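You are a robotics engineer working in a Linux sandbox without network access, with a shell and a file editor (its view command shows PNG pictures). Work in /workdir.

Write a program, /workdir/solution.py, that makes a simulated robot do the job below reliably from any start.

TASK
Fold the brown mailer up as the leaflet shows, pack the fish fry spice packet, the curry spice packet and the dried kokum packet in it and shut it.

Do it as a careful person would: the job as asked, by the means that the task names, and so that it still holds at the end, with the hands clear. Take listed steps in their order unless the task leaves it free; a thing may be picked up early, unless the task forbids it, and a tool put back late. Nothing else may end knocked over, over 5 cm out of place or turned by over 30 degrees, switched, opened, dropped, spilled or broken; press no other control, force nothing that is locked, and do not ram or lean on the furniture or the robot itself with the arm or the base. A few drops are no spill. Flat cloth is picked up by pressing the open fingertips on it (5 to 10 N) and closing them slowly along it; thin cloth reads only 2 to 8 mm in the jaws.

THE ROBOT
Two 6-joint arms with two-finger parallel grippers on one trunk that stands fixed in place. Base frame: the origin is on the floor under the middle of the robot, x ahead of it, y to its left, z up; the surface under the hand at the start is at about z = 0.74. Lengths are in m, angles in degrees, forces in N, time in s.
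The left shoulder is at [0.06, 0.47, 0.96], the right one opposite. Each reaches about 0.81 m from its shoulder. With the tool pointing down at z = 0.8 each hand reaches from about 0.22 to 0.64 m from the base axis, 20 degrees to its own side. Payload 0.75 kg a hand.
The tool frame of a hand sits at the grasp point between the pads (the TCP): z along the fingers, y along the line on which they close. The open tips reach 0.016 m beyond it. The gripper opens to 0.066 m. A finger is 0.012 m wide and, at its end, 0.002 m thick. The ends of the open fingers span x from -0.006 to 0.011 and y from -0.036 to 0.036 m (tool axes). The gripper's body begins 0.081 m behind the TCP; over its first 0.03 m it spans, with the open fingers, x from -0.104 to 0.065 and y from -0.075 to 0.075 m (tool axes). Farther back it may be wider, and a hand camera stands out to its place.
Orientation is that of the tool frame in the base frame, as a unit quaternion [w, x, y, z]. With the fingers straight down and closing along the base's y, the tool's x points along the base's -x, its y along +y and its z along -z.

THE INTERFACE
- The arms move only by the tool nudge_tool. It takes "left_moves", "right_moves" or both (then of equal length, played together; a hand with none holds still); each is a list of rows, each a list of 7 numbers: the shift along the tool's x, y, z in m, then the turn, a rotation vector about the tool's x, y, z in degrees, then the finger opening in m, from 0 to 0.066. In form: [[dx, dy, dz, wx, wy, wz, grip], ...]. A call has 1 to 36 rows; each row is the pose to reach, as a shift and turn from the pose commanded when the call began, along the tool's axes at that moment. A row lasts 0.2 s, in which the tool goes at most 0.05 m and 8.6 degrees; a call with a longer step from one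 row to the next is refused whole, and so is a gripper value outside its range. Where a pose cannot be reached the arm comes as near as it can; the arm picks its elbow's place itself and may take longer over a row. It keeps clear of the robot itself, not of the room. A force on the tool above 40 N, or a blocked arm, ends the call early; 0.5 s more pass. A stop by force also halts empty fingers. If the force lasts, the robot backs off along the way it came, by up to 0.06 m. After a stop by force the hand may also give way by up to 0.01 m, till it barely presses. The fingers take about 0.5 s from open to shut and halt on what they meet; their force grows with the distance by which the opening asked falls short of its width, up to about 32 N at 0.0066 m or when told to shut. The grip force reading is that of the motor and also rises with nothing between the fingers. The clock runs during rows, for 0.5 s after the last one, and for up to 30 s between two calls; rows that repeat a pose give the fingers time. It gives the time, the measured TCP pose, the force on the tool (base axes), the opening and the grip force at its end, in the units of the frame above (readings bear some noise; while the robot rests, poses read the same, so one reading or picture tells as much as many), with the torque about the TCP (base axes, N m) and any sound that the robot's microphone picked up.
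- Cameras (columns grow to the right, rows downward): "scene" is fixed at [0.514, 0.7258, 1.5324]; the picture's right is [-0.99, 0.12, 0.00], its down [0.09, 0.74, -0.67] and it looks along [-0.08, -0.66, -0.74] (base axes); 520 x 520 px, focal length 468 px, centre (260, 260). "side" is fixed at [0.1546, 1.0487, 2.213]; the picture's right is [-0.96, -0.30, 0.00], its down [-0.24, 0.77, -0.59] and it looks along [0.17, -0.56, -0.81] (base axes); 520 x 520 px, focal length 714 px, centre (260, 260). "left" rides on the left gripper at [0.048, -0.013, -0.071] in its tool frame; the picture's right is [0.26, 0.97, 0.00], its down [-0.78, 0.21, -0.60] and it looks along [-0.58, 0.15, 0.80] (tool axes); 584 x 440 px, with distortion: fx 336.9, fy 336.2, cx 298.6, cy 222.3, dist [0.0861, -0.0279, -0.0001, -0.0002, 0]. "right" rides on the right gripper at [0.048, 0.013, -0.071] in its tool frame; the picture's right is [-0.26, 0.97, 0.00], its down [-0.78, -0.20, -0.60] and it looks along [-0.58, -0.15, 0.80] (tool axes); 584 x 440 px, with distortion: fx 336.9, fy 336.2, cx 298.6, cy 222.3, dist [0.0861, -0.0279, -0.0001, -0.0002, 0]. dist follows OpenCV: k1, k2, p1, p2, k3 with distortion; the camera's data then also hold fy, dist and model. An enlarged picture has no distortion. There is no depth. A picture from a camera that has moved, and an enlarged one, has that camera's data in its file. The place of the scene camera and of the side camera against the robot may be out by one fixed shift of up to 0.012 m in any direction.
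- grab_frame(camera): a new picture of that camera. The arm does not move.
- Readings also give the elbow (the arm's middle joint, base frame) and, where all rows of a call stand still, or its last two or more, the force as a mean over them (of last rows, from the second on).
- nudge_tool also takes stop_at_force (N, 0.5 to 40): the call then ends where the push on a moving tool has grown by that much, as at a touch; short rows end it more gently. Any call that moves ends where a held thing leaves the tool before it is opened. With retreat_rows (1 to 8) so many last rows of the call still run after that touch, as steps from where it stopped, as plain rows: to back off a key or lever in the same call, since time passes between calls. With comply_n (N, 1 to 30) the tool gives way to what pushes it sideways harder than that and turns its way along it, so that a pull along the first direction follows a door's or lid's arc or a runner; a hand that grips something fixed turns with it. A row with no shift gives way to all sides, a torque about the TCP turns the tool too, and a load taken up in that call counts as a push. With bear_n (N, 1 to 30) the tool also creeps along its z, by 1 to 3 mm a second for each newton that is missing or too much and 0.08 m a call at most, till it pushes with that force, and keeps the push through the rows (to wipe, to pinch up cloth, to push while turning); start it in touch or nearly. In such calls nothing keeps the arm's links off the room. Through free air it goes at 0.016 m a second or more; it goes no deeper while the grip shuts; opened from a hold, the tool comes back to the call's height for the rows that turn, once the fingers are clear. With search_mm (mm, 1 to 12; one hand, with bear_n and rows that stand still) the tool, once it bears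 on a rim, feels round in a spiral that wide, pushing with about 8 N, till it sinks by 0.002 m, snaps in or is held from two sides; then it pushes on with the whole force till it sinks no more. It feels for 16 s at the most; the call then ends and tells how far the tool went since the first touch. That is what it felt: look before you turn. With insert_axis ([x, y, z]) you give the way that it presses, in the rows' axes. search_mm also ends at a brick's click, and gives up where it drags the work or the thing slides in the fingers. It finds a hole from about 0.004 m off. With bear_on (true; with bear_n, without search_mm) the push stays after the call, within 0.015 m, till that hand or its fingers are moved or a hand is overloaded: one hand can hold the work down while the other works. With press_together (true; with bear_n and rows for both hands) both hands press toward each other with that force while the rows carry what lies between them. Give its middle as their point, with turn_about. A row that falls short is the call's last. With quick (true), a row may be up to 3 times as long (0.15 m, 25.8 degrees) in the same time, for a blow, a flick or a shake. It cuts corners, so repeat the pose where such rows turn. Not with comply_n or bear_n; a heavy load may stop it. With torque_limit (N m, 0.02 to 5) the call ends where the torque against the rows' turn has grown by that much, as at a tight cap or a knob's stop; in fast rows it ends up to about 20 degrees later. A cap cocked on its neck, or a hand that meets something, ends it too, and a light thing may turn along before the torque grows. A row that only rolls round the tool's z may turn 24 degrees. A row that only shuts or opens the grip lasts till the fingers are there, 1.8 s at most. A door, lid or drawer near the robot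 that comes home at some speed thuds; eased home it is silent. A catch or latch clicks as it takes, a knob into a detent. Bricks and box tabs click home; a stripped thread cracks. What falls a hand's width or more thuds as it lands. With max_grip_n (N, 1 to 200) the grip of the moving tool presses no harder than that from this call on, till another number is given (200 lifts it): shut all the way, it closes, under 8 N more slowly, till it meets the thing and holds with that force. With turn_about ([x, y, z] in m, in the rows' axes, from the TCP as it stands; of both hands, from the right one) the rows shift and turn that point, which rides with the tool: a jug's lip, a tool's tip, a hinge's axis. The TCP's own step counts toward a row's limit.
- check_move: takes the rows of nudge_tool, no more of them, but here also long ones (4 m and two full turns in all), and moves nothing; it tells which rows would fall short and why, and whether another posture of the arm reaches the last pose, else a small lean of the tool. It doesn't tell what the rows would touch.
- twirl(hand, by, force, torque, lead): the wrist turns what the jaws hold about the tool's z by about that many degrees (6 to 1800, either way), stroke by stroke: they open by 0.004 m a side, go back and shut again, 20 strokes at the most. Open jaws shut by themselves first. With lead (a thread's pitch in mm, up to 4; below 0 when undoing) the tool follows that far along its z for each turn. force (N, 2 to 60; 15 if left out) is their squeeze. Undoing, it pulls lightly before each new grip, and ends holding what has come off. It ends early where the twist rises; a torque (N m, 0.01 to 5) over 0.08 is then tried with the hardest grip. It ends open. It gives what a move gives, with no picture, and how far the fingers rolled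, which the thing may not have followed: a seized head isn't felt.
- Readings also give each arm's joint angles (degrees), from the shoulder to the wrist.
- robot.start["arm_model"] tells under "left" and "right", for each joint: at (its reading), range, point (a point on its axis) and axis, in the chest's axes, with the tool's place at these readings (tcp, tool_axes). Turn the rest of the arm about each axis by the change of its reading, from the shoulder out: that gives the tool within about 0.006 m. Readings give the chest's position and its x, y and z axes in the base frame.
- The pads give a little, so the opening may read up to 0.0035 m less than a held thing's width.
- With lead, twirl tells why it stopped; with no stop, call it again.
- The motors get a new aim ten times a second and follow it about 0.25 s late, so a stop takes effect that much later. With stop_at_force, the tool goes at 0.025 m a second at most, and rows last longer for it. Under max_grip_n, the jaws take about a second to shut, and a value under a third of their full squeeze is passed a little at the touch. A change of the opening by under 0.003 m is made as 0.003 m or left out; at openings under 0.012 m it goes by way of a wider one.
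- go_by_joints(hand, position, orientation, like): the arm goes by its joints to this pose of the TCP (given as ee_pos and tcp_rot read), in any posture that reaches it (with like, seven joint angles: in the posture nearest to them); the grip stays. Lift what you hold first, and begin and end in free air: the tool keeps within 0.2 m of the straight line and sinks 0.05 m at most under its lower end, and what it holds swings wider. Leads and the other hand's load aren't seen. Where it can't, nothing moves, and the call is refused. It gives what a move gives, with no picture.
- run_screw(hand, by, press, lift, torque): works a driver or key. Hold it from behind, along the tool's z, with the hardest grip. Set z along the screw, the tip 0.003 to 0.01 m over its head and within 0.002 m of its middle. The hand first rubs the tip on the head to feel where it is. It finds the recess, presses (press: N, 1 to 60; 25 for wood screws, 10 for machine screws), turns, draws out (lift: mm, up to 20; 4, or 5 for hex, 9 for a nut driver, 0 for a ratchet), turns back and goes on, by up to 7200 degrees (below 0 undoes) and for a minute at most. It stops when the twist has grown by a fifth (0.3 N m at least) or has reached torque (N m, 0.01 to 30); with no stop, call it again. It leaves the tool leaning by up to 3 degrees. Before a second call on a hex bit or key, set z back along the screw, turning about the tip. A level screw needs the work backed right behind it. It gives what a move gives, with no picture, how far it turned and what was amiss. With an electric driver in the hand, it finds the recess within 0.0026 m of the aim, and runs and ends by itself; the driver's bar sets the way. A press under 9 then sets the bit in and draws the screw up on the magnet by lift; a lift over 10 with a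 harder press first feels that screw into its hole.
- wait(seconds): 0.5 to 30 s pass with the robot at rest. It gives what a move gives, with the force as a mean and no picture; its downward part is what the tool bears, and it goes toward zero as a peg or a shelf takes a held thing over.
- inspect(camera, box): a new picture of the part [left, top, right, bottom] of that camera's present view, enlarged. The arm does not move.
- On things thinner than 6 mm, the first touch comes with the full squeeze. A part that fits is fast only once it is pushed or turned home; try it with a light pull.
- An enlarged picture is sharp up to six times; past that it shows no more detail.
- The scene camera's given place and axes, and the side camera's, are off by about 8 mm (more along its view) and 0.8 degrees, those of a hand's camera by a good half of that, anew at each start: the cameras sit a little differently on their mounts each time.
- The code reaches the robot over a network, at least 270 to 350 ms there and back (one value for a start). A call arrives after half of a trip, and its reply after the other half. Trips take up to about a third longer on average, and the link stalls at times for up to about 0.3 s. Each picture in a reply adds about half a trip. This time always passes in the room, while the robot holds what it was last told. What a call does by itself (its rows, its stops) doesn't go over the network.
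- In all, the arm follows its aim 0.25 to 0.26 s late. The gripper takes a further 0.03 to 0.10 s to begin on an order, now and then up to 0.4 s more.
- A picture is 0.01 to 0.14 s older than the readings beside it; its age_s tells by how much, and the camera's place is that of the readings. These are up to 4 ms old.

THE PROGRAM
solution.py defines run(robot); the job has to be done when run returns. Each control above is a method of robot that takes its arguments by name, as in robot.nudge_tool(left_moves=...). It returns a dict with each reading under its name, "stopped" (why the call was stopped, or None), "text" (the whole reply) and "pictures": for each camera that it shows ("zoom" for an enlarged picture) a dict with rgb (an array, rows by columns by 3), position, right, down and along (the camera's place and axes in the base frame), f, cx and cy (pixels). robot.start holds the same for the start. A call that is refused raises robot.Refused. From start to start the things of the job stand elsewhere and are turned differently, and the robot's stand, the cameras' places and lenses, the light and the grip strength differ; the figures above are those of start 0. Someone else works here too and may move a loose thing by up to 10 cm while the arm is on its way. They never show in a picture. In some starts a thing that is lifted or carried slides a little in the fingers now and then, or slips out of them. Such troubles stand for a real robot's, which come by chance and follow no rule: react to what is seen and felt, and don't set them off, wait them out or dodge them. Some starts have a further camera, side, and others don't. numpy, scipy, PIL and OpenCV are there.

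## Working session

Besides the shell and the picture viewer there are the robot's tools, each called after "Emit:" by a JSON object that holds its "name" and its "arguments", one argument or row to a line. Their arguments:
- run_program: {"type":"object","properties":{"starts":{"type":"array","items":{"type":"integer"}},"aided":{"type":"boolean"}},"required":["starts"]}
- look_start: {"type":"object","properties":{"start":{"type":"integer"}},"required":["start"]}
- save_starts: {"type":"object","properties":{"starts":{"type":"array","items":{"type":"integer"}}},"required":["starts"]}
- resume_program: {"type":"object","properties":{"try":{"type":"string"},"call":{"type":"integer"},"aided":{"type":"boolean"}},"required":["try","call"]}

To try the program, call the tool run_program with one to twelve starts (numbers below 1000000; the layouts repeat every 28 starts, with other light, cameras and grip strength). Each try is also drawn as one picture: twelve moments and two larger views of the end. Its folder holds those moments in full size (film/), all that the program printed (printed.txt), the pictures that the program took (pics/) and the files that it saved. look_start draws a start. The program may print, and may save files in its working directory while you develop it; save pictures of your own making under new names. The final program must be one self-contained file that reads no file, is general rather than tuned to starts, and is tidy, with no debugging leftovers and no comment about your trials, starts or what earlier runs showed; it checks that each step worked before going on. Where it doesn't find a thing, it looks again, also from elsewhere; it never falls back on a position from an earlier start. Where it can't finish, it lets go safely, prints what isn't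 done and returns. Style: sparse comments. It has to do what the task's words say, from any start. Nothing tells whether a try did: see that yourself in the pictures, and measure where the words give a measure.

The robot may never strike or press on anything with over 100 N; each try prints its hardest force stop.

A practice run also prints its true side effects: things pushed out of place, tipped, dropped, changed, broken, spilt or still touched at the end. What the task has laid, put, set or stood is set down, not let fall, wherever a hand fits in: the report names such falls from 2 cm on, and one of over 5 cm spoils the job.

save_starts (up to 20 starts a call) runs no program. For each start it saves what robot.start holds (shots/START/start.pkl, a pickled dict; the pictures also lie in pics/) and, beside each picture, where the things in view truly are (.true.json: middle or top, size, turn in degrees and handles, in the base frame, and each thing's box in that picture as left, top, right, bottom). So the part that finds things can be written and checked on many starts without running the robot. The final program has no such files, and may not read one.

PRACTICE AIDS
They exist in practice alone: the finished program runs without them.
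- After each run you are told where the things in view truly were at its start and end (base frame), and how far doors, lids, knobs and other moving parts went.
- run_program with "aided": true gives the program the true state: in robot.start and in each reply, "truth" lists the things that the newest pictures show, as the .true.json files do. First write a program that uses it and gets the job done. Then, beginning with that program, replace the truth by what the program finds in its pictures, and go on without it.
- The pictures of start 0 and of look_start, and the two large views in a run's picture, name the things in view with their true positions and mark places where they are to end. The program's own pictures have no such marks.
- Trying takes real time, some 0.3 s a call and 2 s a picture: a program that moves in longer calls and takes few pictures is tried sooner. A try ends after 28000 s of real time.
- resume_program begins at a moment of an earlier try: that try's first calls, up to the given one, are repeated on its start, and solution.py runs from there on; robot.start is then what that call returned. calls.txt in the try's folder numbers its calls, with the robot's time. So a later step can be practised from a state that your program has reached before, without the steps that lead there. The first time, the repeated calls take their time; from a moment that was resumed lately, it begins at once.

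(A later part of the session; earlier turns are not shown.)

```bash
cd /workdir && cat src/a_core.py
```

```text
"""Folds a roll-end mailer, packs three packets into it and shuts it."""
import re
from itertools import product

import cv2
import numpy as np
from scipy.linalg import block_diag
from scipy.ndimage import gaussian_filter1d, minimum_filter1d
from scipy.optimize import least_squares
from scipy.spatial.transform import Rotation

TABLE = 0.74
OPEN = 0.066
TIP = np.array([0.0028, 0, 0.016])
UP = np.array([0.0, 0.0, 1.0])
GRIPPER = np.array([[(-0.016, -0.048, -0.02), (0.016, 0.048, 0.016)],  # boxes round the open hand, in tool axes
                    [(-0.03, -0.062, -0.08), (0.027, 0.062, -0.02)],
                    [(-0.027, -0.075, -0.107), (0.027, 0.075, -0.08)],
                    [(0.03, -0.032, -0.1), (0.065, 0.032, -0.071)],
                    [(-0.108, -0.024, -0.14), (-0.04, 0.024, -0.09)],
                    [(-0.04, -0.035, -0.23), (0.03, 0.035, -0.1)]])


class Trouble(Exception):
    """A step that could not be done."""


def rot(vector):
    return cv2.Rodrigues(np.asarray(vector, float))[0]


def rotvec(matrix):
    return Rotation.from_matrix(matrix).as_rotvec()


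def rot_y(degrees):
    c, s = np.cos(np.radians(degrees)), np.sin(np.radians(degrees))
    return np.array([[c, 0, s], [0, 1, 0], [-s, 0, c]])


def rot_z(degrees):
    c, s = np.cos(np.radians(degrees)), np.sin(np.radians(degrees))
    return np.array([[c, -s, 0], [s, c, 0], [0, 0, 1]])


def tool(heading, tilt=0, roll=0):
    """Tool axes: the fingers lean out of the vertical by tilt, towards heading."""
    return rot_z(heading) @ rot_y(180 - tilt) @ rot_z(roll)


def lowest(axes):
    """How far a fingertip's lowest corner lies under its middle."""
    return np.abs(axes[2, :2]) @ [0.0047, 0.002]


def clear_of_stand(p, axes):
    """Whether the gripper's body keeps off the robot's stand."""
    corners = p + np.array(list(product((-0.03, 0.06), (-0.075, 0.075), (-0.081, -0.115)))) @ axes.T
    return np.maximum(corners[:, 0] - 0.175, corners[:, 2] - 0.835).min() > 0


def between(a, b, step, turn):
    """Poses (position, axes, opening) after a, up to b, in even steps."""
    w = rotvec(a[1].T @ b[1])
    n = int(np.ceil(max(1, np.linalg.norm(b[0] - a[0]) / step, np.degrees(np.linalg.norm(w)) / turn)))
    return [(a[0] + (b[0] - a[0]) * t, a[1] @ rot(w * t), a[2] + (b[2] - a[2]) * t)
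            for t in np.arange(1, n + 1) / n]


# ---------------------------------------------------------------- arms

class Arm:
    """One arm, with its sag, joint friction and softness allowed for."""

    UPPER, BEND, FORE, HAND = 0.30594, 11.31, 0.3, 0.1996
    LOW = np.array([-172, -100, 5, -172, 8, -172])
    HIGH = np.array([172, 68, 175, 172, 123, 172])
    STIFFNESS = np.array([1.1, 5.5, 4.3, 1.0, 1.0, 0.2])

    def __init__(self, rig, name):
        self.rig, self.name = rig, name
        self.side = 1 if name == 'left' else -1
        self.shoulder = np.array([0.06, 0.47 * self.side, 0.96])
        self.error = np.zeros(9)
        self.way = np.zeros(6)
        self.reset(min(OPEN, self.width()))

    def reset(self, grip):
        self.sent, self.aim = (*self.reading(), grip), (*self.read(), grip)
        self.q = self.strained = self.joints()
        self.push, self.unsure = np.zeros(3), True

    def reading(self):
        w, x, y, z = self.rig.state[self.name + '_tcp_rot']
        return np.array(self.rig.state[self.name + '_ee_pos']), Rotation.from_quat([x, y, z, w]).as_matrix()

    def read(self, error=None):
        """Where the tool truly is, given the errors of the six joint readings and of the shoulder's place."""
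        error = self.error if error is None else error
        p, axes = self.reading()
        (a, plain), (b, true) = self.links(self.joints())[:2], self.links(self.joints() + error[:6])[:2]
        return p + b - a + error[6:], true @ plain.T @ axes

    def tip(self, finger=0):
        """Where one fingertip, or the middle between both, truly is."""
        p, axes = self.read()
        return p + axes @ (TIP + [0, self.side * finger * self.width() / 2, 0])

    def joints(self):
        return np.delete(self.rig.state[self.name + '_joint angles'], 2)

    def width(self):
        return self.rig.state[self.name + '_width']

    def force(self):
        return np.array(self.rig.state[self.name + '_contact_force'])

    def links(self, q):
        """Tool position and axes, and each joint's point and axis."""
        waist = rot_z(-self.side * q[0])
        upper = waist @ rot_y(q[1])
        fore = upper @ rot_y(q[2])
        rolled = fore @ rot_z(-self.side * q[3])
        axes = rolled @ rot_y(q[4]) @ rot_z(-self.side * q[5])
        elbow = self.shoulder + upper @ [0.06, 0, 0.3]
        wrist = elbow + fore[:, 2] * self.FORE
        points = np.array([self.shoulder, self.shoulder, elbow, wrist, wrist, wrist])
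        spins = np.array([-self.side * UP, waist[:, 1], waist[:, 1], -self.side * fore[:, 2],
                          rolled[:, 1], -self.side * axes[:, 2]])
        return wrist + axes[:, 2] * self.HAND, axes, points, spins

    def solve(self, p, axes, slack=0):
        """Joint readings for a true tool pose, or None; the last joint may stay short by slack."""
        d = p - self.error[6:] - axes[:, 2] * self.HAND - self.shoulder
        span = np.linalg.norm(d)
        if not 0.12 < span < self.UPPER + self.FORE - 0.006:
            return None
        heading = np.degrees(np.arctan2(d[1], d[0]))
        slope = np.degrees(np.arccos(d[2] / span))
        upper, fore = (np.degrees(np.arccos((a * a + span * span - b * b) / (2 * a * span)))
                       for a, b in ((self.UPPER, self.FORE), (self.FORE, self.UPPER)))
        lift = slope - upper - self.BEND
        m = (rot_z(heading) @ rot_y(slope + fore)).T @ axes
        a, b, c = np.degrees([np.arctan2(m[1, 2], m[0, 2]), np.arccos(np.clip(m[2, 2], -1, 1)),
                              np.arctan2(m[2, 1], -m[2, 0])])
        q = np.array([-self.side * heading, lift, slope + fore - lift, -self.side * a, b, -self.side * c])
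        q -= self.error[:6]
        q[5] = np.clip(q[5], -170, 170) if abs(q[5]) < 170 + slack else q[5]
        return q if np.all((q > self.LOW) & (q < self.HIGH)) else None

    def nearest(self, p, axes):
        """Joint readings for a pose or None, with the tool leaning a little about its tip where that is needed."""
        tip = p + axes @ TIP
        spin = np.cross(axes[:, 2], tip - self.shoulder)
        for lean in np.arange(0, 12, 0.5):
            leaning = rot(spin * np.radians(lean) / np.linalg.norm(spin)) @ axes
            q = self.solve(tip - leaning @ TIP, leaning, 9)
            if q is not None:
                if lean or abs(q[5]) == 170: say('LEAN', self.name, lean, q[5].round(), tip.round(2))  #dev
                return q
        return None

    def reach(self, pose):
        q = self.nearest(*pose[:2])
        if q is None:
            raise Trouble(f'the {self.name} hand cannot reach {pose[0].round(2)}')
        return q

    def pointing(self, tip):
        """A pose for dragging with the shut fingers; near the shoulder they lean back, or friction wedges them down."""
        out = (tip - self.shoulder)[:2]
        tilt = np.interp(np.linalg.norm(out), (0.38, 0.5, 0.72), (-12, 14, 40))
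        axes = tool(np.degrees(np.arctan2(out[1], out[0])), tilt)
        return tip - axes @ TIP, axes, 0.0

    def viewing(self, point, heading, slant, distance):
        """Pose from which the hand's camera sees a point between the open fingers."""
        axes = tool(heading, slant - 27)
        camera, sight = np.array([[0.048, -0.013 * self.side, -0.071], [-0.455, 0.117 * self.side, 0.883]])
        p = point - axes @ (camera + sight * distance)
        wrist = p - axes[:, 2] * self.HAND - self.shoulder
        out = np.linalg.norm(wrist[:2])
        excess = 1 - np.clip(out, 0.165, np.sqrt(0.58 ** 2 - wrist[2] ** 2)) / out
        return p - wrist * [excess, excess, 0], axes, OPEN

    def command(self, pose, push):
        """The pose to ask for so that the arm rests at pose and pushes with push."""
        q = self.reach(pose)
        p, _, points, spins = self.links(q)
        lever = np.cross(spins, p - points)
        strained = q + lever @ push / self.STIFFNESS
        self.way = np.clip(self.way + (strained - self.strained) / 0.1, -1, 1)
        self.q, self.strained = q, strained
        elbow, wrist, hand = (np.hypot(*(x - self.shoulder)[:2]) for x in (points[2], points[3], p))
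        load = 0.4 * elbow + 0.4 * wrist + 0.2 * hand
        sag = np.array([0, 3.35 * load, 1.35 * (0.7 * wrist + 0.3 * hand - elbow),
                        -1.5 * lever[3, 2], -lever[4, 2], 0])
        friction = np.array([0.15, 0.05 + 2 * load, 0.43, 0.18, 0.2, 0.18])
        return (*self.links(strained - sag + friction * self.way)[:2], pose[2])

    def rows(self, poses, push=(0, 0, 0), step=0.035, turn=7.5, dwell=0):
        """Rows through the poses; the push goes over evenly into the new one."""
        path = [self.aim]
        for pose in poses:
            path += between(path[-1], pose, step, turn)
        quick = 3 if step > 0.05 else 1
        rows = [self.sent]
        for i, pose in enumerate(path[1:], 1):
            now = self.push + (np.array(push) - self.push) * i / (len(path) - 1)
            rows += between(rows[-1], self.command(pose, now), 0.049 * quick, 8.5 * quick)
        self.aim, self.sent, self.push = path[-1], rows[-1], np.array(push, float)
        return rows[1:] + rows[-1:] * round(dwell / 0.2)

    def go(self, *poses, **options):
        self.rig.go({self: poses}, **options)

    def settle(self):
        """Work off an error that friction has left, by stepping aside and back."""
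        error = self.read()[0] - self.aim[0]
        if np.linalg.norm(error) > 0.002:
            self.go(self.shifted(-error * 0.005 / np.linalg.norm(error)), self.aim, step=0.003)

    def grip(self, opening, force=200):
        move = self.sent, self.rows([self.shifted(grip=opening)], self.push, dwell=0.4)
        self.rig.play({self: move}, max_grip_n=force)

    def shifted(self, shift=(0, 0, 0), grip=None):
        return self.aim[0] + shift, self.aim[1], self.aim[2] if grip is None else grip

    def route(self, pose):
        """Poses on the straight way in joint space to a pose."""
        goal = self.reach(pose)
        n = int(np.abs(goal - self.q).max() / 17) + 1
        poses = []
        for t in np.arange(1, n + 1) / n:
            p, axes = self.links(self.q + (goal - self.q) * t + self.error[:6])[:2]
            p += self.error[6:]
            p[2] = max(p[2], min(pose[0][2], self.aim[0][2]))
            poses.append((p, axes, pose[2]))
        return poses

    def travel(self, pose):
        self.rig.travel({self: pose})

    def jump(self, pose):
        """Go by joints, after which the commanded pose is known exactly."""
        p, axes, _ = self.command(pose, np.zeros(3))
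        x, y, z, w = map(float, Rotation.from_matrix(axes).as_quat())
        self.rig.call('go_by_joints', hand=self.name, position=p.tolist(), orientation=[w, x, y, z],
                      like=np.insert(self.q, 2, 0).tolist())
        self.sent, self.aim, self.push = (p, axes, self.aim[2]), (*pose[:2], self.aim[2]), np.zeros(3)
        self.unsure = False
        self.rig.log([self])  #dev


class Rig:
    """The robot's two arms and its latest readings."""

    def __init__(self, robot):
        self.robot, self.state = robot, robot.start
        self.left, self.right = Arm(self, 'left'), Arm(self, 'right')
        self.clicks = 0

    def call(self, control, **arguments):
        try:
            self.state = getattr(self.robot, control)(**arguments)
        except self.robot.Refused as refusal:
            self.restart(self.left, self.right)
            raise Trouble(f'a move was refused: {refusal}') from None

    def restart(self, *stopped):
        """A stop leaves both arms slack: go on from their readings, and let the other hand press again."""
        pressing = {arm: (arm.aim, arm.push) for arm in (self.left, self.right)
                    if arm not in stopped and arm.push.any()}
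        for arm in (self.left, self.right):
            arm.reset(arm.aim[2])
        for arm, (aim, push) in pressing.items():
            arm.go(aim, push=push)

    def play(self, moves, **options):
        """Play the rows of one or both arms: {arm: (pose commanded before, rows)}."""
        count = max(len(rows) for _, rows in moves.values())
        left = {arm: [start] + rows + rows[-1:] * (count - len(rows)) for arm, (start, rows) in moves.items()}
        while count > 0:
            call = {arm.name + '_moves': [
                [*map(float, (*(axes.T @ (q - p)), *np.degrees(rotvec(axes.T @ r)), np.clip(grip, 0, OPEN)))]
                for q, r, grip in rows[:36]] for arm, ((p, axes, _), *rows) in left.items()}
            self.call('nudge_tool', **call, **options)
            self.log(moves)  #dev
            self.clicks += 'click' in self.state.get('heard', '')
            short = {arm: text for arm in left for key, text in self.state.items()
                     if arm.name + ' hand out of reach' in key}
            for arm in short:
                arm.unsure = True
            stop = self.state['stopped']
            if not stop:
                done = min([int(re.search(r'\d+', text)[0]) for text in short.values()], default=36)
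                left = {arm: rows[done:] for arm, rows in left.items()}
            elif 'left the tool' in stop:
                row = int(re.search(r'row (\d+)', stop)[1])
                left = {arm: left[arm][max(1, row - 1):] if arm in left else [arm.sent] * (count + 2 - max(2, row))
                        for arm in (self.left, self.right)}
                left = {arm: [(*arm.reading(), rows[0][2])] + rows for arm, rows in left.items()}
            else:
                self.restart(*moves)
                raise Trouble('a move was cut short')
            count = min(map(len, left.values())) - 1

    def go(self, paths, push=(0, 0, 0), **options):
        """Move one or both arms through their poses: {arm: poses}."""
        self.play({arm: (arm.sent, arm.rows(poses, push[arm] if isinstance(push, dict) else push, **options))
                   for arm, poses in paths.items()})

    def travel(self, goals):
        """Move one or both arms quickly through free air: {arm: pose}."""
        self.play({arm: (arm.sent, arm.rows(arm.route(pose), step=0.09, turn=22, dwell=0.2))
                   for arm, pose in goals.items()}, quick=True)
        for arm in goals:
            if arm.unsure or np.linalg.norm((arm.read()[0] - arm.aim[0]) / [0.009, 0.009, 0.0055]) > 1:
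                note('jump', arm.name, arm.unsure, ((arm.read()[0] - arm.aim[0]) * 1e3).round())  #dev
                arm.jump(arm.aim)
```

```bash
cd /workdir && cat src/z_dev.py; cat sm; tail -3 solution.py | cut -c1-200
```

```text
import pickle, sys, traceback, base64
np.set_printoptions(precision=4,suppress=True,linewidth=200)
LOG=open('log.txt','w'); NOTE=open('notes.txt','w'); SHOTS=[]; CALLS=[]; T={}; SEEN=[]; BEFORE=[]; CHECK={}
SHORT={'front wall':'front','back wall':'back','lid':'lid','tuck flap':'tuck'}
for _s in('left','right'): SHORT.update({f'{_s} {a}':_s[0]+b for a,b in(('front ear','fe'),('back ear','be'),('outer wall','out'),('wall top','top'),('inner wall','in'),('lid wing','wing'))})
KNOWN={'stopped','text','clock','chest position','chest axes','pictures','truth','stops so far'}
VARIANT=0
def say(*a): print(*a,file=LOG,flush=True)
def note(*a): say('##',*a); print(*a,file=NOTE,flush=True)
def absorb(r):
    if r.get('truth'): SEEN[:]=[]
    for t in r.get('truth') or []:
        n=t['name'].replace('brown mailer ',''); n=SHORT.get(n,n); T[n]=t; SEEN.append(n)
def tangles(): return ' '.join('%s=%.0f'%(n,T[n]['now']) for n in sorted(SEEN) if abs(T[n].get('now',0))>1.5)
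def tframe():
    m=T['brown mailer']; return np.array([*m['centre'][:2],TABLE]),(m['yaw']+90+90)%180-90
def tbox(): return '%.0f %.0f %.0f %.0f/%.0f'%(*(np.array(T['brown mailer']['centre'])-[0,0,.7415])*1e3,tframe()[1],T['brown mailer'].get('tilt',0)) if 'brown mailer' in SEEN else ''
def tfind(k): return next((t for n,t in T.items() if n.startswith(k) and n in SEEN),None)
def terr(k,x):
    t=tfind(k); return '?' if t is None else '%.0f %.0f %.0f %.0f'%(*(x[:3]-t['centre'])*1e3,(x[3]-t['yaw']+90)%180-90)
def tpack(k):
    t=tfind(k)
    if t is None or 'brown mailer' not in T: return ''
    c,y=tframe(); return 'in box %s yaw %.0f tilt %.0f'%((rot_z(-y)@(t['centre']-c)*1e3).round(),(t['yaw']-y)%180,t['tilt'])
class Spy:
    def __init__(s,robot): s.r=robot; s.start=robot.start; s.Refused=robot.Refused; s.last=robot.start; absorb(robot.start)
    def __getattr__(s,name):
        def call(**k):
            r=getattr(s.r,name)(**k); absorb(r); d={a:b for a,b in r.items() if a not in('pictures','text')}; d['call']=(name,k); CALLS.append(d)
            if 'left_ee_pos' in r: s.last=d
            for p in r.get('pictures',{}).values(): SHOTS.append(dict(cam=k.get('camera'),box=k.get('box'),pic=p,r={a:b for a,b in s.last.items() if a!='pictures'},n=len(CALLS),T={n:T[n] for n in SEEN}))
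            return r
        return call
def _log(s,arms):
    r=s.state
    for a in arms: say(len(CALLS),'%.0fs'%r['clock'],a.name[0],(a.read()[0]*1e3).round().astype(int),((a.read()[0]-a.aim[0])*1e3).round().astype(int),'F',a.force().round().astype(int),'w%.1f'%(a.width()*1e3),r['stopped'] or '',*[f'{k}: {v}' for k,v in r.items() if k not in KNOWN and not k.startswith(('left','right'))],'|',tbox(),tangles())
    for k,v in r.items():
        if 'out of reach' in k: note(len(CALLS),'REACH',k[:5],v[:150])
Rig.log=_log
def _mark(s,tag,cam=None):
    if cam: s.rig.robot.grab_frame(camera=cam)
    note(len(CALLS),tag,'|',tbox(),tangles())
Job.mark=_mark
def _report(s,arm):
    d=(s.pose-[*tframe()[0][:2],tframe()[1]])*[1e3,1e3,1] if 'brown mailer' in SEEN else s.pose*[1e3,1e3,1]; sd=np.sqrt(np.diag(s.cov))[33:]
    A=[f"{n}={a:.0f}"+(f"({T[n]['now']:.0f})" if n in SEEN else '')+('?'*int(e>3)) for (n,a),e in zip(s.angles.items(),sd) if abs(a)>2.5 or n in SEEN and abs(T[n]['now'])>2.5]
    note(len(CALLS),'look',arm.name[0],'/'.join(map(str,s.scores)),'%.0f %.0f %.1f'%tuple(d),*A)
Scene.report=_report
def zoom(job,cam='side',size=.22):
    P=job.pics; cam=cam if cam in P else 'scene'; c=P[cam]; d=job.place([0,0,.06])-c['position']; z=d@c['along']; u=c['f']*(d@c['right'])/z+c['cx']; v=c['f']*(d@c['down'])/z+c['cy']; w=min(250,c['f']*size/z)
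    u=np.clip(u,w,520-w); v=np.clip(v,w,520-w); job.rig.robot.inspect(camera=cam,box=[int(u-w),int(v-w),int(u+w),int(v+w)])
def _plain(o): return {k:v for k,v in vars(o).items() if k not in('rig','scene','left','right','picture','mounted','robot','latest')}
def checkpoint(j,name):
    st={k:v for k,v in j.rig.state.items() if k not in('pictures','text','truth','arm_model')}
    CHECK[name]=pickle.dumps(dict(n=len(CALLS),job=_plain(j),scene=_plain(j.scene),left=_plain(j.left),right=_plain(j.right),state=st,mounted=[a.name for a in j.scene.mounted]))
    pickle.dump(CHECK,open('check.pkl','wb')); note(len(CALLS),'%.0fs'%st['clock'],'>>',name)
WANT=dict(back_wall=dict(back=62),front_wall=dict(front=55),left_ears=dict(lfe=75,lbe=75),left_side=dict(lout=75),left_latch=dict(ltop=70,back=85),
          right_ears=dict(rfe=75,rbe=75),right_flap=dict(rout=8),right_side=dict(rout=75),right_latch=dict(rtop=70),fold_tuck=dict(tuck=50),left_wing=dict(lwing=85),right_wing=dict(rwing=85),shut=dict(lid=85,tuck=80))
def run(robot):
    try:
        spy=Spy(robot); skip=None; troubles=0
        if RESUME:
            c=pickle.loads(base64.b64decode(RESUME[1])); spy.start=spy.last=c['state']; j=Job(spy); skip=RESUME[0]; CALLS.extend([None]*c['n'])
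            for o,k in((j,'job'),(j.scene,'scene'),(j.left,'left'),(j.right,'right')): vars(o).update(c[k])
            j.scene.mounted={getattr(j,h) for h in c['mounted']}
        else: j=Job(spy); j.pics={k:{a:b for a,b in p.items() if a!='rgb'} for k,p in robot.start['pictures'].items()}
        for task,steps in Job.TASKS.items():
            again=''
            while True:
                try:
                    if again and task!='find the mailer': checkpoint(j,'trouble'+again); j.take_stock()
                    for f in steps:
                        if skip and f.__name__!=skip: continue
                        skip=None
                        checkpoint(j,f.__name__+again)
                        if f.__name__==STOP: return
                        f(j)
                        bad=[(n,T[n]['now']) for n,lo in WANT.get(f.__name__,{}).items() if n in SEEN and T[n]['now']<lo]
                        if bad: note('BAD',bad); zoom(j)
                        if j.rig.state['clock']>1500: raise Exception('too long')
                    break
                except Trouble as e:
                    note('TROUBLE',str(e)[:200],[(f.name,f.lineno) for f in traceback.extract_tb(e.__traceback__)][1:]); print('TROUBLE',e); zoom(j)
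                    troubles+=1; again=str(troubles)
                    if troubles>TRIES: raise
        j.withdraw(); checkpoint(j,'end'); j.rig.robot.grab_frame(camera='scene'); note('END',tbox(),tangles())
    except Exception as e:
        note('FAILED',repr(e)[:200],[(f.name,f.lineno) for f in traceback.extract_tb(e.__traceback__)][1:]); print('FAILED',repr(e)[:100])
    finally: pickle.dump(SHOTS,open('shots.pkl','wb')); pickle.dump(CALLS,open('log.pkl','wb')); pickle.dump(BEFORE,open('before.pkl','wb'))
#!/usr/bin/env python3
# ./sm RUNPREFIX: one summary per start
import sys,glob,re
for d in sorted(glob.glob('/workdir/runs/'+sys.argv[1]+'*')):
    L=open(d+'/notes.txt').read().splitlines(); st=[(l.split()[-1],int(l.split()[1][:-1])) for l in L if '>>' in l]
    U=dict(find=21,back_wall=140,front_wall=85,hold_front=11,left_ears=30,left_side=33,left_latch=38,right_ears=46,right_flap=23,right_side=36,right_latch=32,pack=95,fold_tuck=41,left_wing=17,right_wing=28,shut=38)
    slow=['%s:%d'%(a,u-t) for (a,t),(_,u) in zip(st,st[1:]) if u-t>U.get(a,0)+8]
    print(d.split('/')[-1],st[-1],*slow)
    for l in L:
        if re.match('TROUBLE|FAILED|BAD',l): print('    ',l[:170])
TRIES=4
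STOP=None
RESUME=None
```

Emit:
{"name": "run_program", "arguments": {
  "starts": [137,138,139,140,141,142,143,144,145,146,147,148],
  "aided": true
}}

```text
start 137: the program ran to its end; ended at 774 s after 398 calls; force stops 0; side effects: none; picture: runs/095_start137/film.png
truly, at the start (base frame, m): brown mailer middle [0.376, 0.14, 0.741], turned -62.0 degrees; fish fry spice packet middle [0.651, -0.174, 0.752], turned 126.0 degrees; brown mailer inside top [0.379, 0.142, 0.743], turned -62.0 degrees; curry spice packet middle [0.571, -0.226, 0.752], turned 119.0 degrees; dried kokum packet middle [0.492, -0.278, 0.752], turned 125.0 degrees; brown mailer front wall middle [0.298, 0.099, 0.741], turned to -0.0 degrees (shut 90.0, open 0.0); brown mailer right front ear middle [0.357, -0.009, 0.741], turned to -0.0 degrees (shut 90.0, open 0.0); brown mailer right outer wall middle [0.442, 0.017, 0.741], turned to -0.0 degrees (shut 90.0, open 0.0); brown mailer right wall top middle [0.46, -0.019, 0.741], turned to 0.0 degrees (shut 90.0, open 0.0); brown mailer back wall middle [0.453, 0.182, 0.741], turned to -0.0 degrees (shut 90.0, open 0.0); brown mailer right back ear middle [0.51, 0.072, 0.741], turned to 0.0 degrees (shut 90.0, open 0.0); brown mailer left front ear middle [0.242, 0.208, 0.741], turned to -0.0 degrees (shut 90.0, open 0.0); brown mailer right inner wall middle [0.479, -0.053, 0.741], turned to 0.0 degrees (shut 90.0, open 0.0); brown mailer left outer wall middle [0.31, 0.264, 0.741], turned to -0.0 degrees (shut 90.0, open 0.0); brown mailer left back ear middle [0.394, 0.289, 0.741], turned to 0.0 degrees (shut 90.0, open 0.0); brown mailer left wall top middle [0.291, 0.299, 0.741], turned to 0.0 degrees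 (shut 90.0, open 0.0)
truly, at the end (base frame, m): brown mailer middle [0.322, 0.106, 0.741], turned -89.0 degrees; fish fry spice packet middle [0.322, 0.106, 0.783], turned 91.0 degrees; brown mailer inside top [0.326, 0.106, 0.743], turned -89.0 degrees; curry spice packet middle [0.32, 0.111, 0.751], turned 92.0 degrees; dried kokum packet middle [0.321, 0.105, 0.767], turned 91.0 degrees; brown mailer left wall top middle [0.321, 0.207, 0.814], turned to 90.6 degrees (shut 90.0, open 0.0); brown mailer left outer wall middle [0.321, 0.21, 0.778], turned to 89.6 degrees (shut 90.0, open 0.0); brown mailer left front ear middle [0.292, 0.206, 0.777], turned to 89.5 degrees (shut 90.0, open 0.0); brown mailer left lid wing middle [0.324, 0.197, 0.786], turned to 93.2 degrees (shut 90.0, open 0.0); brown mailer left inner wall middle [0.321, 0.203, 0.779], turned to 88.8 degrees (shut 90.0, open 0.0); brown mailer left back ear middle [0.349, 0.207, 0.776], turned to 89.5 degrees (shut 90.0, open 0.0); brown mailer right wall top middle [0.324, 0.006, 0.814], turned to 93.0 degrees (shut 90.0, open 0.0); brown mailer right outer wall middle [0.324, 0.003, 0.778], turned to 89.6 degrees (shut 90.0, open 0.0); brown mailer right front ear middle [0.295, 0.006, 0.777], turned to 89.5 degrees (shut 90.0, open 0.0); brown mailer right inner wall middle [0.324, 0.01, 0.779], turned to 86.4 degrees (shut 90.0, open 0.0); brown mailer right lid wing middle [0.326, 0.016, 0.786], turned to 93.3 degrees (shut 90.0, open 0.0)
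truly, parts that move: brown mailer front wall turns from 90 (shut) to 0 (open) degrees: -0 at the start, -0 to 128.2 on the way, 89.3 at the end; brown mailer right front ear turns from 90 (shut) to 0 (open) degrees: -0 at the start, -1.3 to 172 on the way, 89.5 at the end; brown mailer right outer wall turns from 90 (shut) to 0 (open) degrees: -0 at the start, -0.1 to 90.4 on the way, 89.6 at the end; brown mailer right wall top turns from 90 (shut) to 0 (open) degrees: 0 at the start, -0.4 to 99 on the way, 93 at the end; brown mailer back wall turns from 90 (shut) to 0 (open) degrees: -0 at the start, -0.1 to 150.8 on the way, 91 at the end; brown mailer right back ear turns from 90 (shut) to 0 (open) degrees: 0 at the start, -42.7 to 172 on the way, 89.5 at the end; brown mailer left front ear turns from 90 (shut) to 0 (open) degrees: -0 at the start, -0 to 172 on the way, 89.5 at the end; brown mailer right inner wall turns from 90 (shut) to 0 (open) degrees: 0 at the start, 0 to 111.1 on the way, 86.4 at the end

start 138: the program ran to its end; ended at 707 s after 349 calls; force stops 0; side effects: none; picture: runs/095_start138/film.png
truly, at the start (base frame, m): brown mailer middle [0.324, 0.173, 0.741], turned -98.0 degrees; fish fry spice packet middle [0.337, -0.356, 0.752], turned -23.0 degrees; brown mailer inside top [0.328, 0.172, 0.743], turned -98.0 degrees; curry spice packet middle [0.378, -0.27, 0.752], turned -30.0 degrees; dried kokum packet middle [0.419, -0.184, 0.752], turned -24.0 degrees; narrow parcel tray middle [0.378, -0.27, 0.745], turned -26.0 degrees; brown mailer right front ear middle [0.222, 0.062, 0.741], turned to -0.0 degrees (shut 90.0, open 0.0); brown mailer right outer wall middle [0.306, 0.034, 0.741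], turned to -0.0 degrees (shut 90.0, open 0.0); brown mailer right wall top middle [0.301, -0.006, 0.741], turned to 0.0 degrees (shut 90.0, open 0.0); brown mailer front wall middle [0.237, 0.184, 0.741], turned to -0.0 degrees (shut 90.0, open 0.0); brown mailer right back ear middle [0.394, 0.04, 0.741], turned to 0.0 degrees (shut 90.0, open 0.0); brown mailer right inner wall middle [0.295, -0.044, 0.741], turned to 0.0 degrees (shut 90.0, open 0.0); brown mailer back wall middle [0.412, 0.161, 0.741], turned to -0.0 degrees (shut 90.0, open 0.0); brown mailer right lid wing middle [0.481, 0.032, 0.741], turned to 0.0 degrees (shut 90.0, open 0.0); brown mailer left front ear middle [0.255, 0.306, 0.741], turned to -0.0 degrees (shut 90.0, open 0.0); brown mailer lid middle [0.497, 0.15, 0.741], turned to -0.0 degrees (shut 90.0, open 0.0)
truly, at the end (base frame, m): brown mailer middle [0.316, 0.116, 0.741], turned -89.0 degrees; fish fry spice packet middle [0.315, 0.128, 0.751], turned 90.0 degrees; brown mailer inside top [0.32, 0.116, 0.743], turned -89.0 degrees; curry spice packet middle [0.317, 0.113, 0.767], turned -89.0 degrees; dried kokum packet middle [0.315, 0.116, 0.783], turned -89.0 degrees; brown mailer left wall top middle [0.315, 0.216, 0.814], turned to 90.9 degrees (shut 90.0, open 0.0); narrow parcel tray middle [0.378, -0.27, 0.745], turned -26.0 degrees; brown mailer left outer wall middle [0.315, 0.219, 0.778], turned to 89.6 degrees (shut 90.0, open 0.0); brown mailer left lid wing middle [0.318, 0.207, 0.786], turned to 93.0 degrees (shut 90.0, open 0.0); brown mailer left front ear middle [0.286, 0.216, 0.777], turned to 89.5 degrees (shut 90.0, open 0.0); brown mailer left inner wall middle [0.315, 0.212, 0.779], turned to 88.5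 degrees (shut 90.0, open 0.0); brown mailer left back ear middle [0.343, 0.216, 0.776], turned to 89.5 degrees (shut 90.0, open 0.0); brown mailer right wall top middle [0.318, 0.016, 0.814], turned to 93.7 degrees (shut 90.0, open 0.0); brown mailer right outer wall middle [0.318, 0.012, 0.778], turned to 89.6 degrees (shut 90.0, open 0.0); brown mailer right front ear middle [0.288, 0.016, 0.777], turned to 89.5 degrees (shut 90.0, open 0.0); brown mailer lid middle [0.317, 0.116, 0.812], turned to 91.4 degrees (shut 90.0, open 0.0)
truly, parts that move: brown mailer right front ear turns from 90 (shut) to 0 (open) degrees: -0 at the start, -9.1 to 172 on the way, 89.5 at the end; brown mailer right outer wall turns from 90 (shut) to 0 (open) degrees: -0 at the start, -0.3 to 90.3 on the way, 89.6 at the end; brown mailer right wall top turns from 90 (shut) to 0 (open) degrees: 0 at the start, -0.1 to 99 on the way, 93.7 at the end; brown mailer front wall turns from 90 (shut) to 0 (open) degrees: -0 at the start, -0 to 139.5 on the way, 89.3 at the end; brown mailer right back ear turns from 90 (shut) to 0 (open) degrees: 0 at the start, -54.5 to 172 on the way, 89.5 at the end; brown mailer right inner wall turns from 90 (shut) to 0 (open) degrees: 0 at the start, 0 to 110.8 on the way, 85.5 at the end; brown mailer back wall turns from 90 (shut) to 0 (open) degrees: -0 at the start, -0 to 154.1 on the way, 91 at the end; brown mailer right lid wing turns from 90 (shut) to 0 (open) degrees: 0 at the start, -3.8 to 172 on the way, 92.8 at the end

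start 139: the program ran to its end; ended at 714 s after 371 calls; force stops 0; side effects: none; picture: runs/095_start139/film.png
truly, at the start (base frame, m): brown mailer middle [0.289, 0.239, 0.741], turned -93.0 degrees; fish fry spice packet middle [0.343, -0.127, 0.752], turned -162.0 degrees; brown mailer inside top [0.293, 0.238, 0.743], turned -93.0 degrees; curry spice packet middle [0.368, -0.218, 0.752], turned -169.0 degrees; dried kokum packet middle [0.392, -0.31, 0.752], turned -163.0 degrees; brown mailer right outer wall middle [0.281, 0.099, 0.741], turned to -0.0 degrees (shut 90.0, open 0.0); brown mailer right back ear middle [0.369, 0.112, 0.741], turned to 0.0 degrees (shut 90.0, open 0.0); brown mailer right wall top middle [0.279, 0.059, 0.741], turned to 0.0 degrees (shut 90.0, open 0.0); brown mailer back wall middle [0.377, 0.234, 0.741], turned to -0.0 degrees (shut 90.0, open 0.0); brown mailer right inner wall middle [0.277, 0.02, 0.741], turned to 0.0 degrees (shut 90.0, open 0.0); brown mailer right lid wing middle [0.456, 0.111, 0.741], turned to 0.0 degrees (shut 90.0, open 0.0); brown mailer front wall middle [0.201, 0.243, 0.741], turned to -0.0 degrees (shut 90.0, open 0.0); brown mailer lid middle [0.463, 0.229, 0.741], turned to -0.0 degrees (shut 90.0, open 0.0); brown mailer left back ear middle [0.381, 0.357, 0.741], turned to 0.0 degrees (shut 90.0, open 0.0); brown mailer tuck flap middle [0.545, 0.225, 0.741], turned to -0.0 degrees (shut 90.0, open 0.0); brown mailer left outer wall middle [0.296, 0.378, 0.741], turned to -0.0 degrees (shut 90.0, open 0.0)
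truly, at the end (base frame, m): brown mailer middle [0.324, 0.113, 0.741], turned -88.0 degrees; brown mailer inside top [0.328, 0.114, 0.743], turned -88.0 degrees; curry spice packet middle [0.324, 0.111, 0.767], turned 93.0 degrees; dried kokum packet middle [0.322, 0.114, 0.783], turned -88.0 degrees; brown mailer left wall top middle [0.32, 0.214, 0.815], turned to 89.9 degrees (shut 90.0, open 0.0); narrow parcel tray middle [0.368, -0.218, 0.745], turned -165.0 degrees; brown mailer left outer wall middle [0.319, 0.217, 0.778], turned to 89.6 degrees (shut 90.0, open 0.0); brown mailer left front ear middle [0.291, 0.212, 0.777], turned to 89.5 degrees (shut 90.0, open 0.0); brown mailer left lid wing middle [0.322, 0.204, 0.786], turned to 93.2 degrees (shut 90.0, open 0.0); brown mailer left inner wall middle [0.32, 0.21, 0.779], turned to 89.5 degrees (shut 90.0, open 0.0); brown mailer left back ear middle [0.348, 0.215, 0.776], turned to 89.5 degrees (shut 90.0, open 0.0); brown mailer right wall top middle [0.328, 0.013, 0.814], turned to 92.7 degrees (shut 90.0, open 0.0); brown mailer right outer wall middle [0.328, 0.01, 0.778], turned to 89.6 degrees (shut 90.0, open 0.0); brown mailer right inner wall middle [0.328, 0.017, 0.779], turned to 86.7 degrees (shut 90.0, open 0.0); brown mailer right lid wing middle [0.33, 0.023, 0.786], turned to 92.8 degrees (shut 90.0, open 0.0); brown mailer right back ear middle [0.356, 0.015, 0.776], turned to 89.5 degrees (shut 90.0, open 0.0)
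truly, parts that move: brown mailer right outer wall turns from 90 (shut) to 0 (open) degrees: -0 at the start, -0.3 to 90.3 on the way, 89.6 at the end; brown mailer right back ear turns from 90 (shut) to 0 (open) degrees: 0 at the start, -54.8 to 172 on the way, 89.5 at the end; brown mailer right wall top turns from 90 (shut) to 0 (open) degrees: 0 at the start, -0.1 to 99.1 on the way, 92.7 at the end; brown mailer back wall turns from 90 (shut) to 0 (open) degrees: -0 at the start, -0 to 154.2 on the way, 91 at the end; brown mailer right inner wall turns from 90 (shut) to 0 (open) degrees: 0 at the start, 0 to 111.4 on the way, 86.7 at the end; brown mailer right lid wing turns from 90 (shut) to 0 (open) degrees: 0 at the start, -4.2 to 172 on the way, 92.8 at the end; brown mailer front wall turns from 90 (shut) to 0 (open) degrees: -0 at the start, -0 to 137.9 on the way, 89.3 at the end; brown mailer lid turns from 90 (shut) to 0 (open) degrees: -0 at the start, -62.8 to 91.5 on the way, 91.4 at the end
TROUBLE the right side wall is not rolled over

start 140: the program ran to its end; ended at 709 s after 360 calls; force stops 0; side effects: none; picture: runs/095_start140/film.png
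truly, at the start (base frame, m): brown mailer middle [0.381, 0.212, 0.741], turned -76.0 degrees; fish fry spice packet middle [0.361, -0.252, 0.752], turned -93.0 degrees; brown mailer inside top [0.385, 0.213, 0.743], turned -76.0 degrees; curry spice packet middle [0.455, -0.262, 0.752], turned -100.0 degrees; dried kokum packet middle [0.55, -0.272, 0.752], turned -94.0 degrees; brown mailer right front ear middle [0.328, 0.071, 0.741], turned to -0.0 degrees (shut 90.0, open 0.0); brown mailer front wall middle [0.296, 0.19, 0.741], turned to -0.0 degrees (shut 90.0, open 0.0); brown mailer right outer wall middle [0.416, 0.076, 0.741], turned to -0.0 degrees (shut 90.0, open 0.0); brown mailer right wall top middle [0.425, 0.037, 0.741], turned to 0.0 degrees (shut 90.0, open 0.0); brown mailer right inner wall middle [0.435, 0.0, 0.741], turned to 0.0 degrees (shut 90.0, open 0.0); brown mailer right back ear middle [0.495, 0.114, 0.741], turned to 0.0 degrees (shut 90.0, open 0.0); brown mailer back wall middle [0.467, 0.233, 0.741], turned to -0.0 degrees (shut 90.0, open 0.0); brown mailer left front ear middle [0.267, 0.309, 0.741], turned to -0.0 degrees (shut 90.0, open 0.0); brown mailer left outer wall middle [0.347, 0.347, 0.741], turned to -0.0 degrees (shut 90.0, open 0.0); brown mailer left back ear middle [0.435, 0.352, 0.741], turned to 0.0 degrees (shut 90.0, open 0.0); brown mailer right lid wing middle [0.579, 0.139, 0.741], turned to 0.0 degrees (shut 90.0, open 0.0)
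truly, at the end (base frame, m): brown mailer middle [0.318, 0.119, 0.741], turned -86.0 degrees; fish fry spice packet middle [0.318, 0.126, 0.751], turned -85.0 degrees; brown mailer inside top [0.322, 0.119, 0.743], turned -86.0 degrees; curry spice packet middle [0.319, 0.121, 0.767], turned -86.0 degrees; dried kokum packet middle [0.318, 0.122, 0.783], turned -86.0 degrees; brown mailer left wall top middle [0.312, 0.219, 0.814], turned to 91.1 degrees (shut 90.0, open 0.0); brown mailer left outer wall middle [0.311, 0.222, 0.778], turned to 89.6 degrees (shut 90.0, open 0.0); brown mailer left lid wing middle [0.315, 0.209, 0.786], turned to 93.1 degrees (shut 90.0, open 0.0); brown mailer left inner wall middle [0.312, 0.215, 0.779], turned to 88.3 degrees (shut 90.0, open 0.0); brown mailer left front ear middle [0.283, 0.217, 0.777], turned to 89.5 degrees (shut 90.0, open 0.0); brown mailer left back ear middle [0.34, 0.22, 0.776], turned to 89.5 degrees (shut 90.0, open 0.0); narrow parcel tray middle [0.455, -0.262, 0.745], turned -96.0 degrees; brown mailer right wall top middle [0.324, 0.019, 0.814], turned to 93.1 degrees (shut 90.0, open 0.0); brown mailer right outer wall middle [0.324, 0.015, 0.778], turned to 89.6 degrees (shut 90.0, open 0.0); brown mailer lid middle [0.318, 0.119, 0.812], turned to 91.4 degrees (shut 90.0, open 0.0); brown mailer right front ear middle [0.295, 0.017, 0.777], turned to 89.5 degrees (shut 90.0, open 0.0)
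truly, parts that move: brown mailer right front ear turns from 90 (shut) to 0 (open) degrees: -0 at the start, -6.2 to 172 on the way, 89.5 at the end; brown mailer front wall turns from 90 (shut) to 0 (open) degrees: -0 at the start, -0 to 137.4 on the way, 89.3 at the end; brown mailer right outer wall turns from 90 (shut) to 0 (open) degrees: -0 at the start, -0 to 90.3 on the way, 89.6 at the end; brown mailer right wall top turns from 90 (shut) to 0 (open) degrees: 0 at the start, -0.2 to 99 on the way, 93.1 at the end; brown mailer right inner wall turns from 90 (shut) to 0 (open) degrees: 0 at the start, 0 to 110.7 on the way, 85.9 at the end; brown mailer right back ear turns from 90 (shut) to 0 (open) degrees: 0 at the start, -43.3 to 172 on the way, 89.5 at the end; brown mailer back wall turns from 90 (shut) to 0 (open) degrees: -0 at the start, -0 to 150.9 on the way, 91 at the end; brown mailer left front ear turns from 90 (shut) to 0 (open) degrees: -0 at the start, -5.2 to 172 on the way, 89.5 at the end

start 141: the program ran to its end; ended at 697 s after 351 calls; force stops 0; side effects: none; picture: runs/095_start141/film.png
truly, at the start (base frame, m): brown mailer middle [0.398, 0.211, 0.741], turned -61.0 degrees; fish fry spice packet middle [0.425, -0.15, 0.752], turned -128.0 degrees; brown mailer inside top [0.402, 0.213, 0.743], turned -61.0 degrees; curry spice packet middle [0.497, -0.212, 0.752], turned -135.0 degrees; dried kokum packet middle [0.569, -0.275, 0.752], turned -129.0 degrees; brown mailer front wall middle [0.321, 0.169, 0.741], turned to -0.0 degrees (shut 90.0, open 0.0); narrow parcel tray middle [0.497, -0.212, 0.745], turned -131.0 degrees; brown mailer right front ear middle [0.382, 0.062, 0.741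], turned to -0.0 degrees (shut 90.0, open 0.0); brown mailer right outer wall middle [0.466, 0.089, 0.741], turned to -0.0 degrees (shut 90.0, open 0.0); brown mailer left front ear middle [0.263, 0.277, 0.741], turned to -0.0 degrees (shut 90.0, open 0.0); brown mailer right wall top middle [0.485, 0.054, 0.741], turned to 0.0 degrees (shut 90.0, open 0.0); brown mailer back wall middle [0.476, 0.254, 0.741], turned to -0.0 degrees (shut 90.0, open 0.0); brown mailer left outer wall middle [0.331, 0.334, 0.741], turned to -0.0 degrees (shut 90.0, open 0.0); brown mailer right back ear middle [0.533, 0.146, 0.741], turned to 0.0 degrees (shut 90.0, open 0.0); brown mailer right inner wall middle [0.504, 0.02, 0.741], turned to 0.0 degrees (shut 90.0, open 0.0); brown mailer left wall top middle [0.312, 0.369, 0.741], turned to 0.0 degrees (shut 90.0, open 0.0)
truly, at the end (base frame, m): brown mailer middle [0.321, 0.111, 0.741], turned -87.0 degrees; fish fry spice packet middle [0.322, 0.118, 0.751], turned -86.0 degrees; brown mailer inside top [0.325, 0.111, 0.743], turned -87.0 degrees; curry spice packet middle [0.323, 0.113, 0.767], turned -87.0 degrees; dried kokum packet middle [0.323, 0.113, 0.783], turned -87.0 degrees; brown mailer left wall top middle [0.316, 0.211, 0.814], turned to 91.6 degrees (shut 90.0, open 0.0); brown mailer left outer wall middle [0.316, 0.215, 0.778], turned to 89.6 degrees (shut 90.0, open 0.0); brown mailer left lid wing middle [0.319, 0.201, 0.786], turned to 93.9 degrees (shut 90.0, open 0.0); brown mailer left front ear middle [0.287, 0.21, 0.777], turned to 89.5 degrees (shut 90.0, open 0.0); brown mailer left inner wall middle [0.317, 0.208, 0.779], turned to 87.8 degrees (shut 90.0, open 0.0); brown mailer left back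 ear middle [0.344, 0.213, 0.776], turned to 89.5 degrees (shut 90.0, open 0.0); brown mailer right wall top middle [0.326, 0.011, 0.814], turned to 93.5 degrees (shut 90.0, open 0.0); brown mailer right outer wall middle [0.326, 0.008, 0.778], turned to 89.6 degrees (shut 90.0, open 0.0); brown mailer right front ear middle [0.297, 0.01, 0.777], turned to 89.5 degrees (shut 90.0, open 0.0); brown mailer right inner wall middle [0.326, 0.015, 0.778], turned to 85.9 degrees (shut 90.0, open 0.0); brown mailer right lid wing middle [0.328, 0.021, 0.786], turned to 92.8 degrees (shut 90.0, open 0.0)
truly, parts that move: brown mailer front wall turns from 90 (shut) to 0 (open) degrees: -0 at the start, -0 to 138.2 on the way, 89.3 at the end; brown mailer right front ear turns from 90 (shut) to 0 (open) degrees: -0 at the start, -11.7 to 172 on the way, 89.5 at the end; brown mailer right outer wall turns from 90 (shut) to 0 (open) degrees: -0 at the start, -0.3 to 90.3 on the way, 89.6 at the end; brown mailer left front ear turns from 90 (shut) to 0 (open) degrees: -0 at the start, -7.4 to 172 on the way, 89.5 at the end; brown mailer right wall top turns from 90 (shut) to 0 (open) degrees: 0 at the start, -0.2 to 99 on the way, 93.5 at the end; brown mailer back wall turns from 90 (shut) to 0 (open) degrees: -0 at the start, -0 to 152.4 on the way, 91 at the end; brown mailer left outer wall turns from 90 (shut) to 0 (open) degrees: -0 at the start, -0 to 90.4 on the way, 89.6 at the end; brown mailer right back ear turns from 90 (shut) to 0 (open) degrees: 0 at the start, -48.6 to 172 on the way, 89.5 at the end

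start 142: the program ran to its end; ended at 689 s after 365 calls; force stops 0; side effects: none; picture: runs/095_start142/film.png
truly, at the start (base frame, m): brown mailer middle [0.364, 0.18, 0.741], turned -88.0 degrees; fish fry spice packet middle [0.482, -0.341, 0.752], turned 43.0 degrees; brown mailer inside top [0.368, 0.181, 0.743], turned -88.0 degrees; curry spice packet middle [0.42, -0.269, 0.752], turned 36.0 degrees; dried kokum packet middle [0.359, -0.196, 0.752], turned 42.0 degrees; narrow parcel tray middle [0.42, -0.269, 0.745], turned 40.0 degrees; brown mailer right outer wall middle [0.368, 0.041, 0.741], turned to -0.0 degrees (shut 90.0, open 0.0); brown mailer right front ear middle [0.281, 0.055, 0.741], turned to -0.0 degrees (shut 90.0, open 0.0); brown mailer right wall top middle [0.37, 0.001, 0.741], turned to 0.0 degrees (shut 90.0, open 0.0); brown mailer right inner wall middle [0.371, -0.038, 0.741], turned to 0.0 degrees (shut 90.0, open 0.0); brown mailer right back ear middle [0.454, 0.06, 0.741], turned to 0.0 degrees (shut 90.0, open 0.0); brown mailer front wall middle [0.276, 0.178, 0.741], turned to -0.0 degrees (shut 90.0, open 0.0); brown mailer back wall middle [0.452, 0.183, 0.741], turned to -0.0 degrees (shut 90.0, open 0.0); brown mailer right lid wing middle [0.541, 0.067, 0.741], turned to 0.0 degrees (shut 90.0, open 0.0); brown mailer lid middle [0.539, 0.186, 0.741], turned to -0.0 degrees (shut 90.0, open 0.0); brown mailer left front ear middle [0.274, 0.301, 0.741], turned to -0.0 degrees (shut 90.0, open 0.0)
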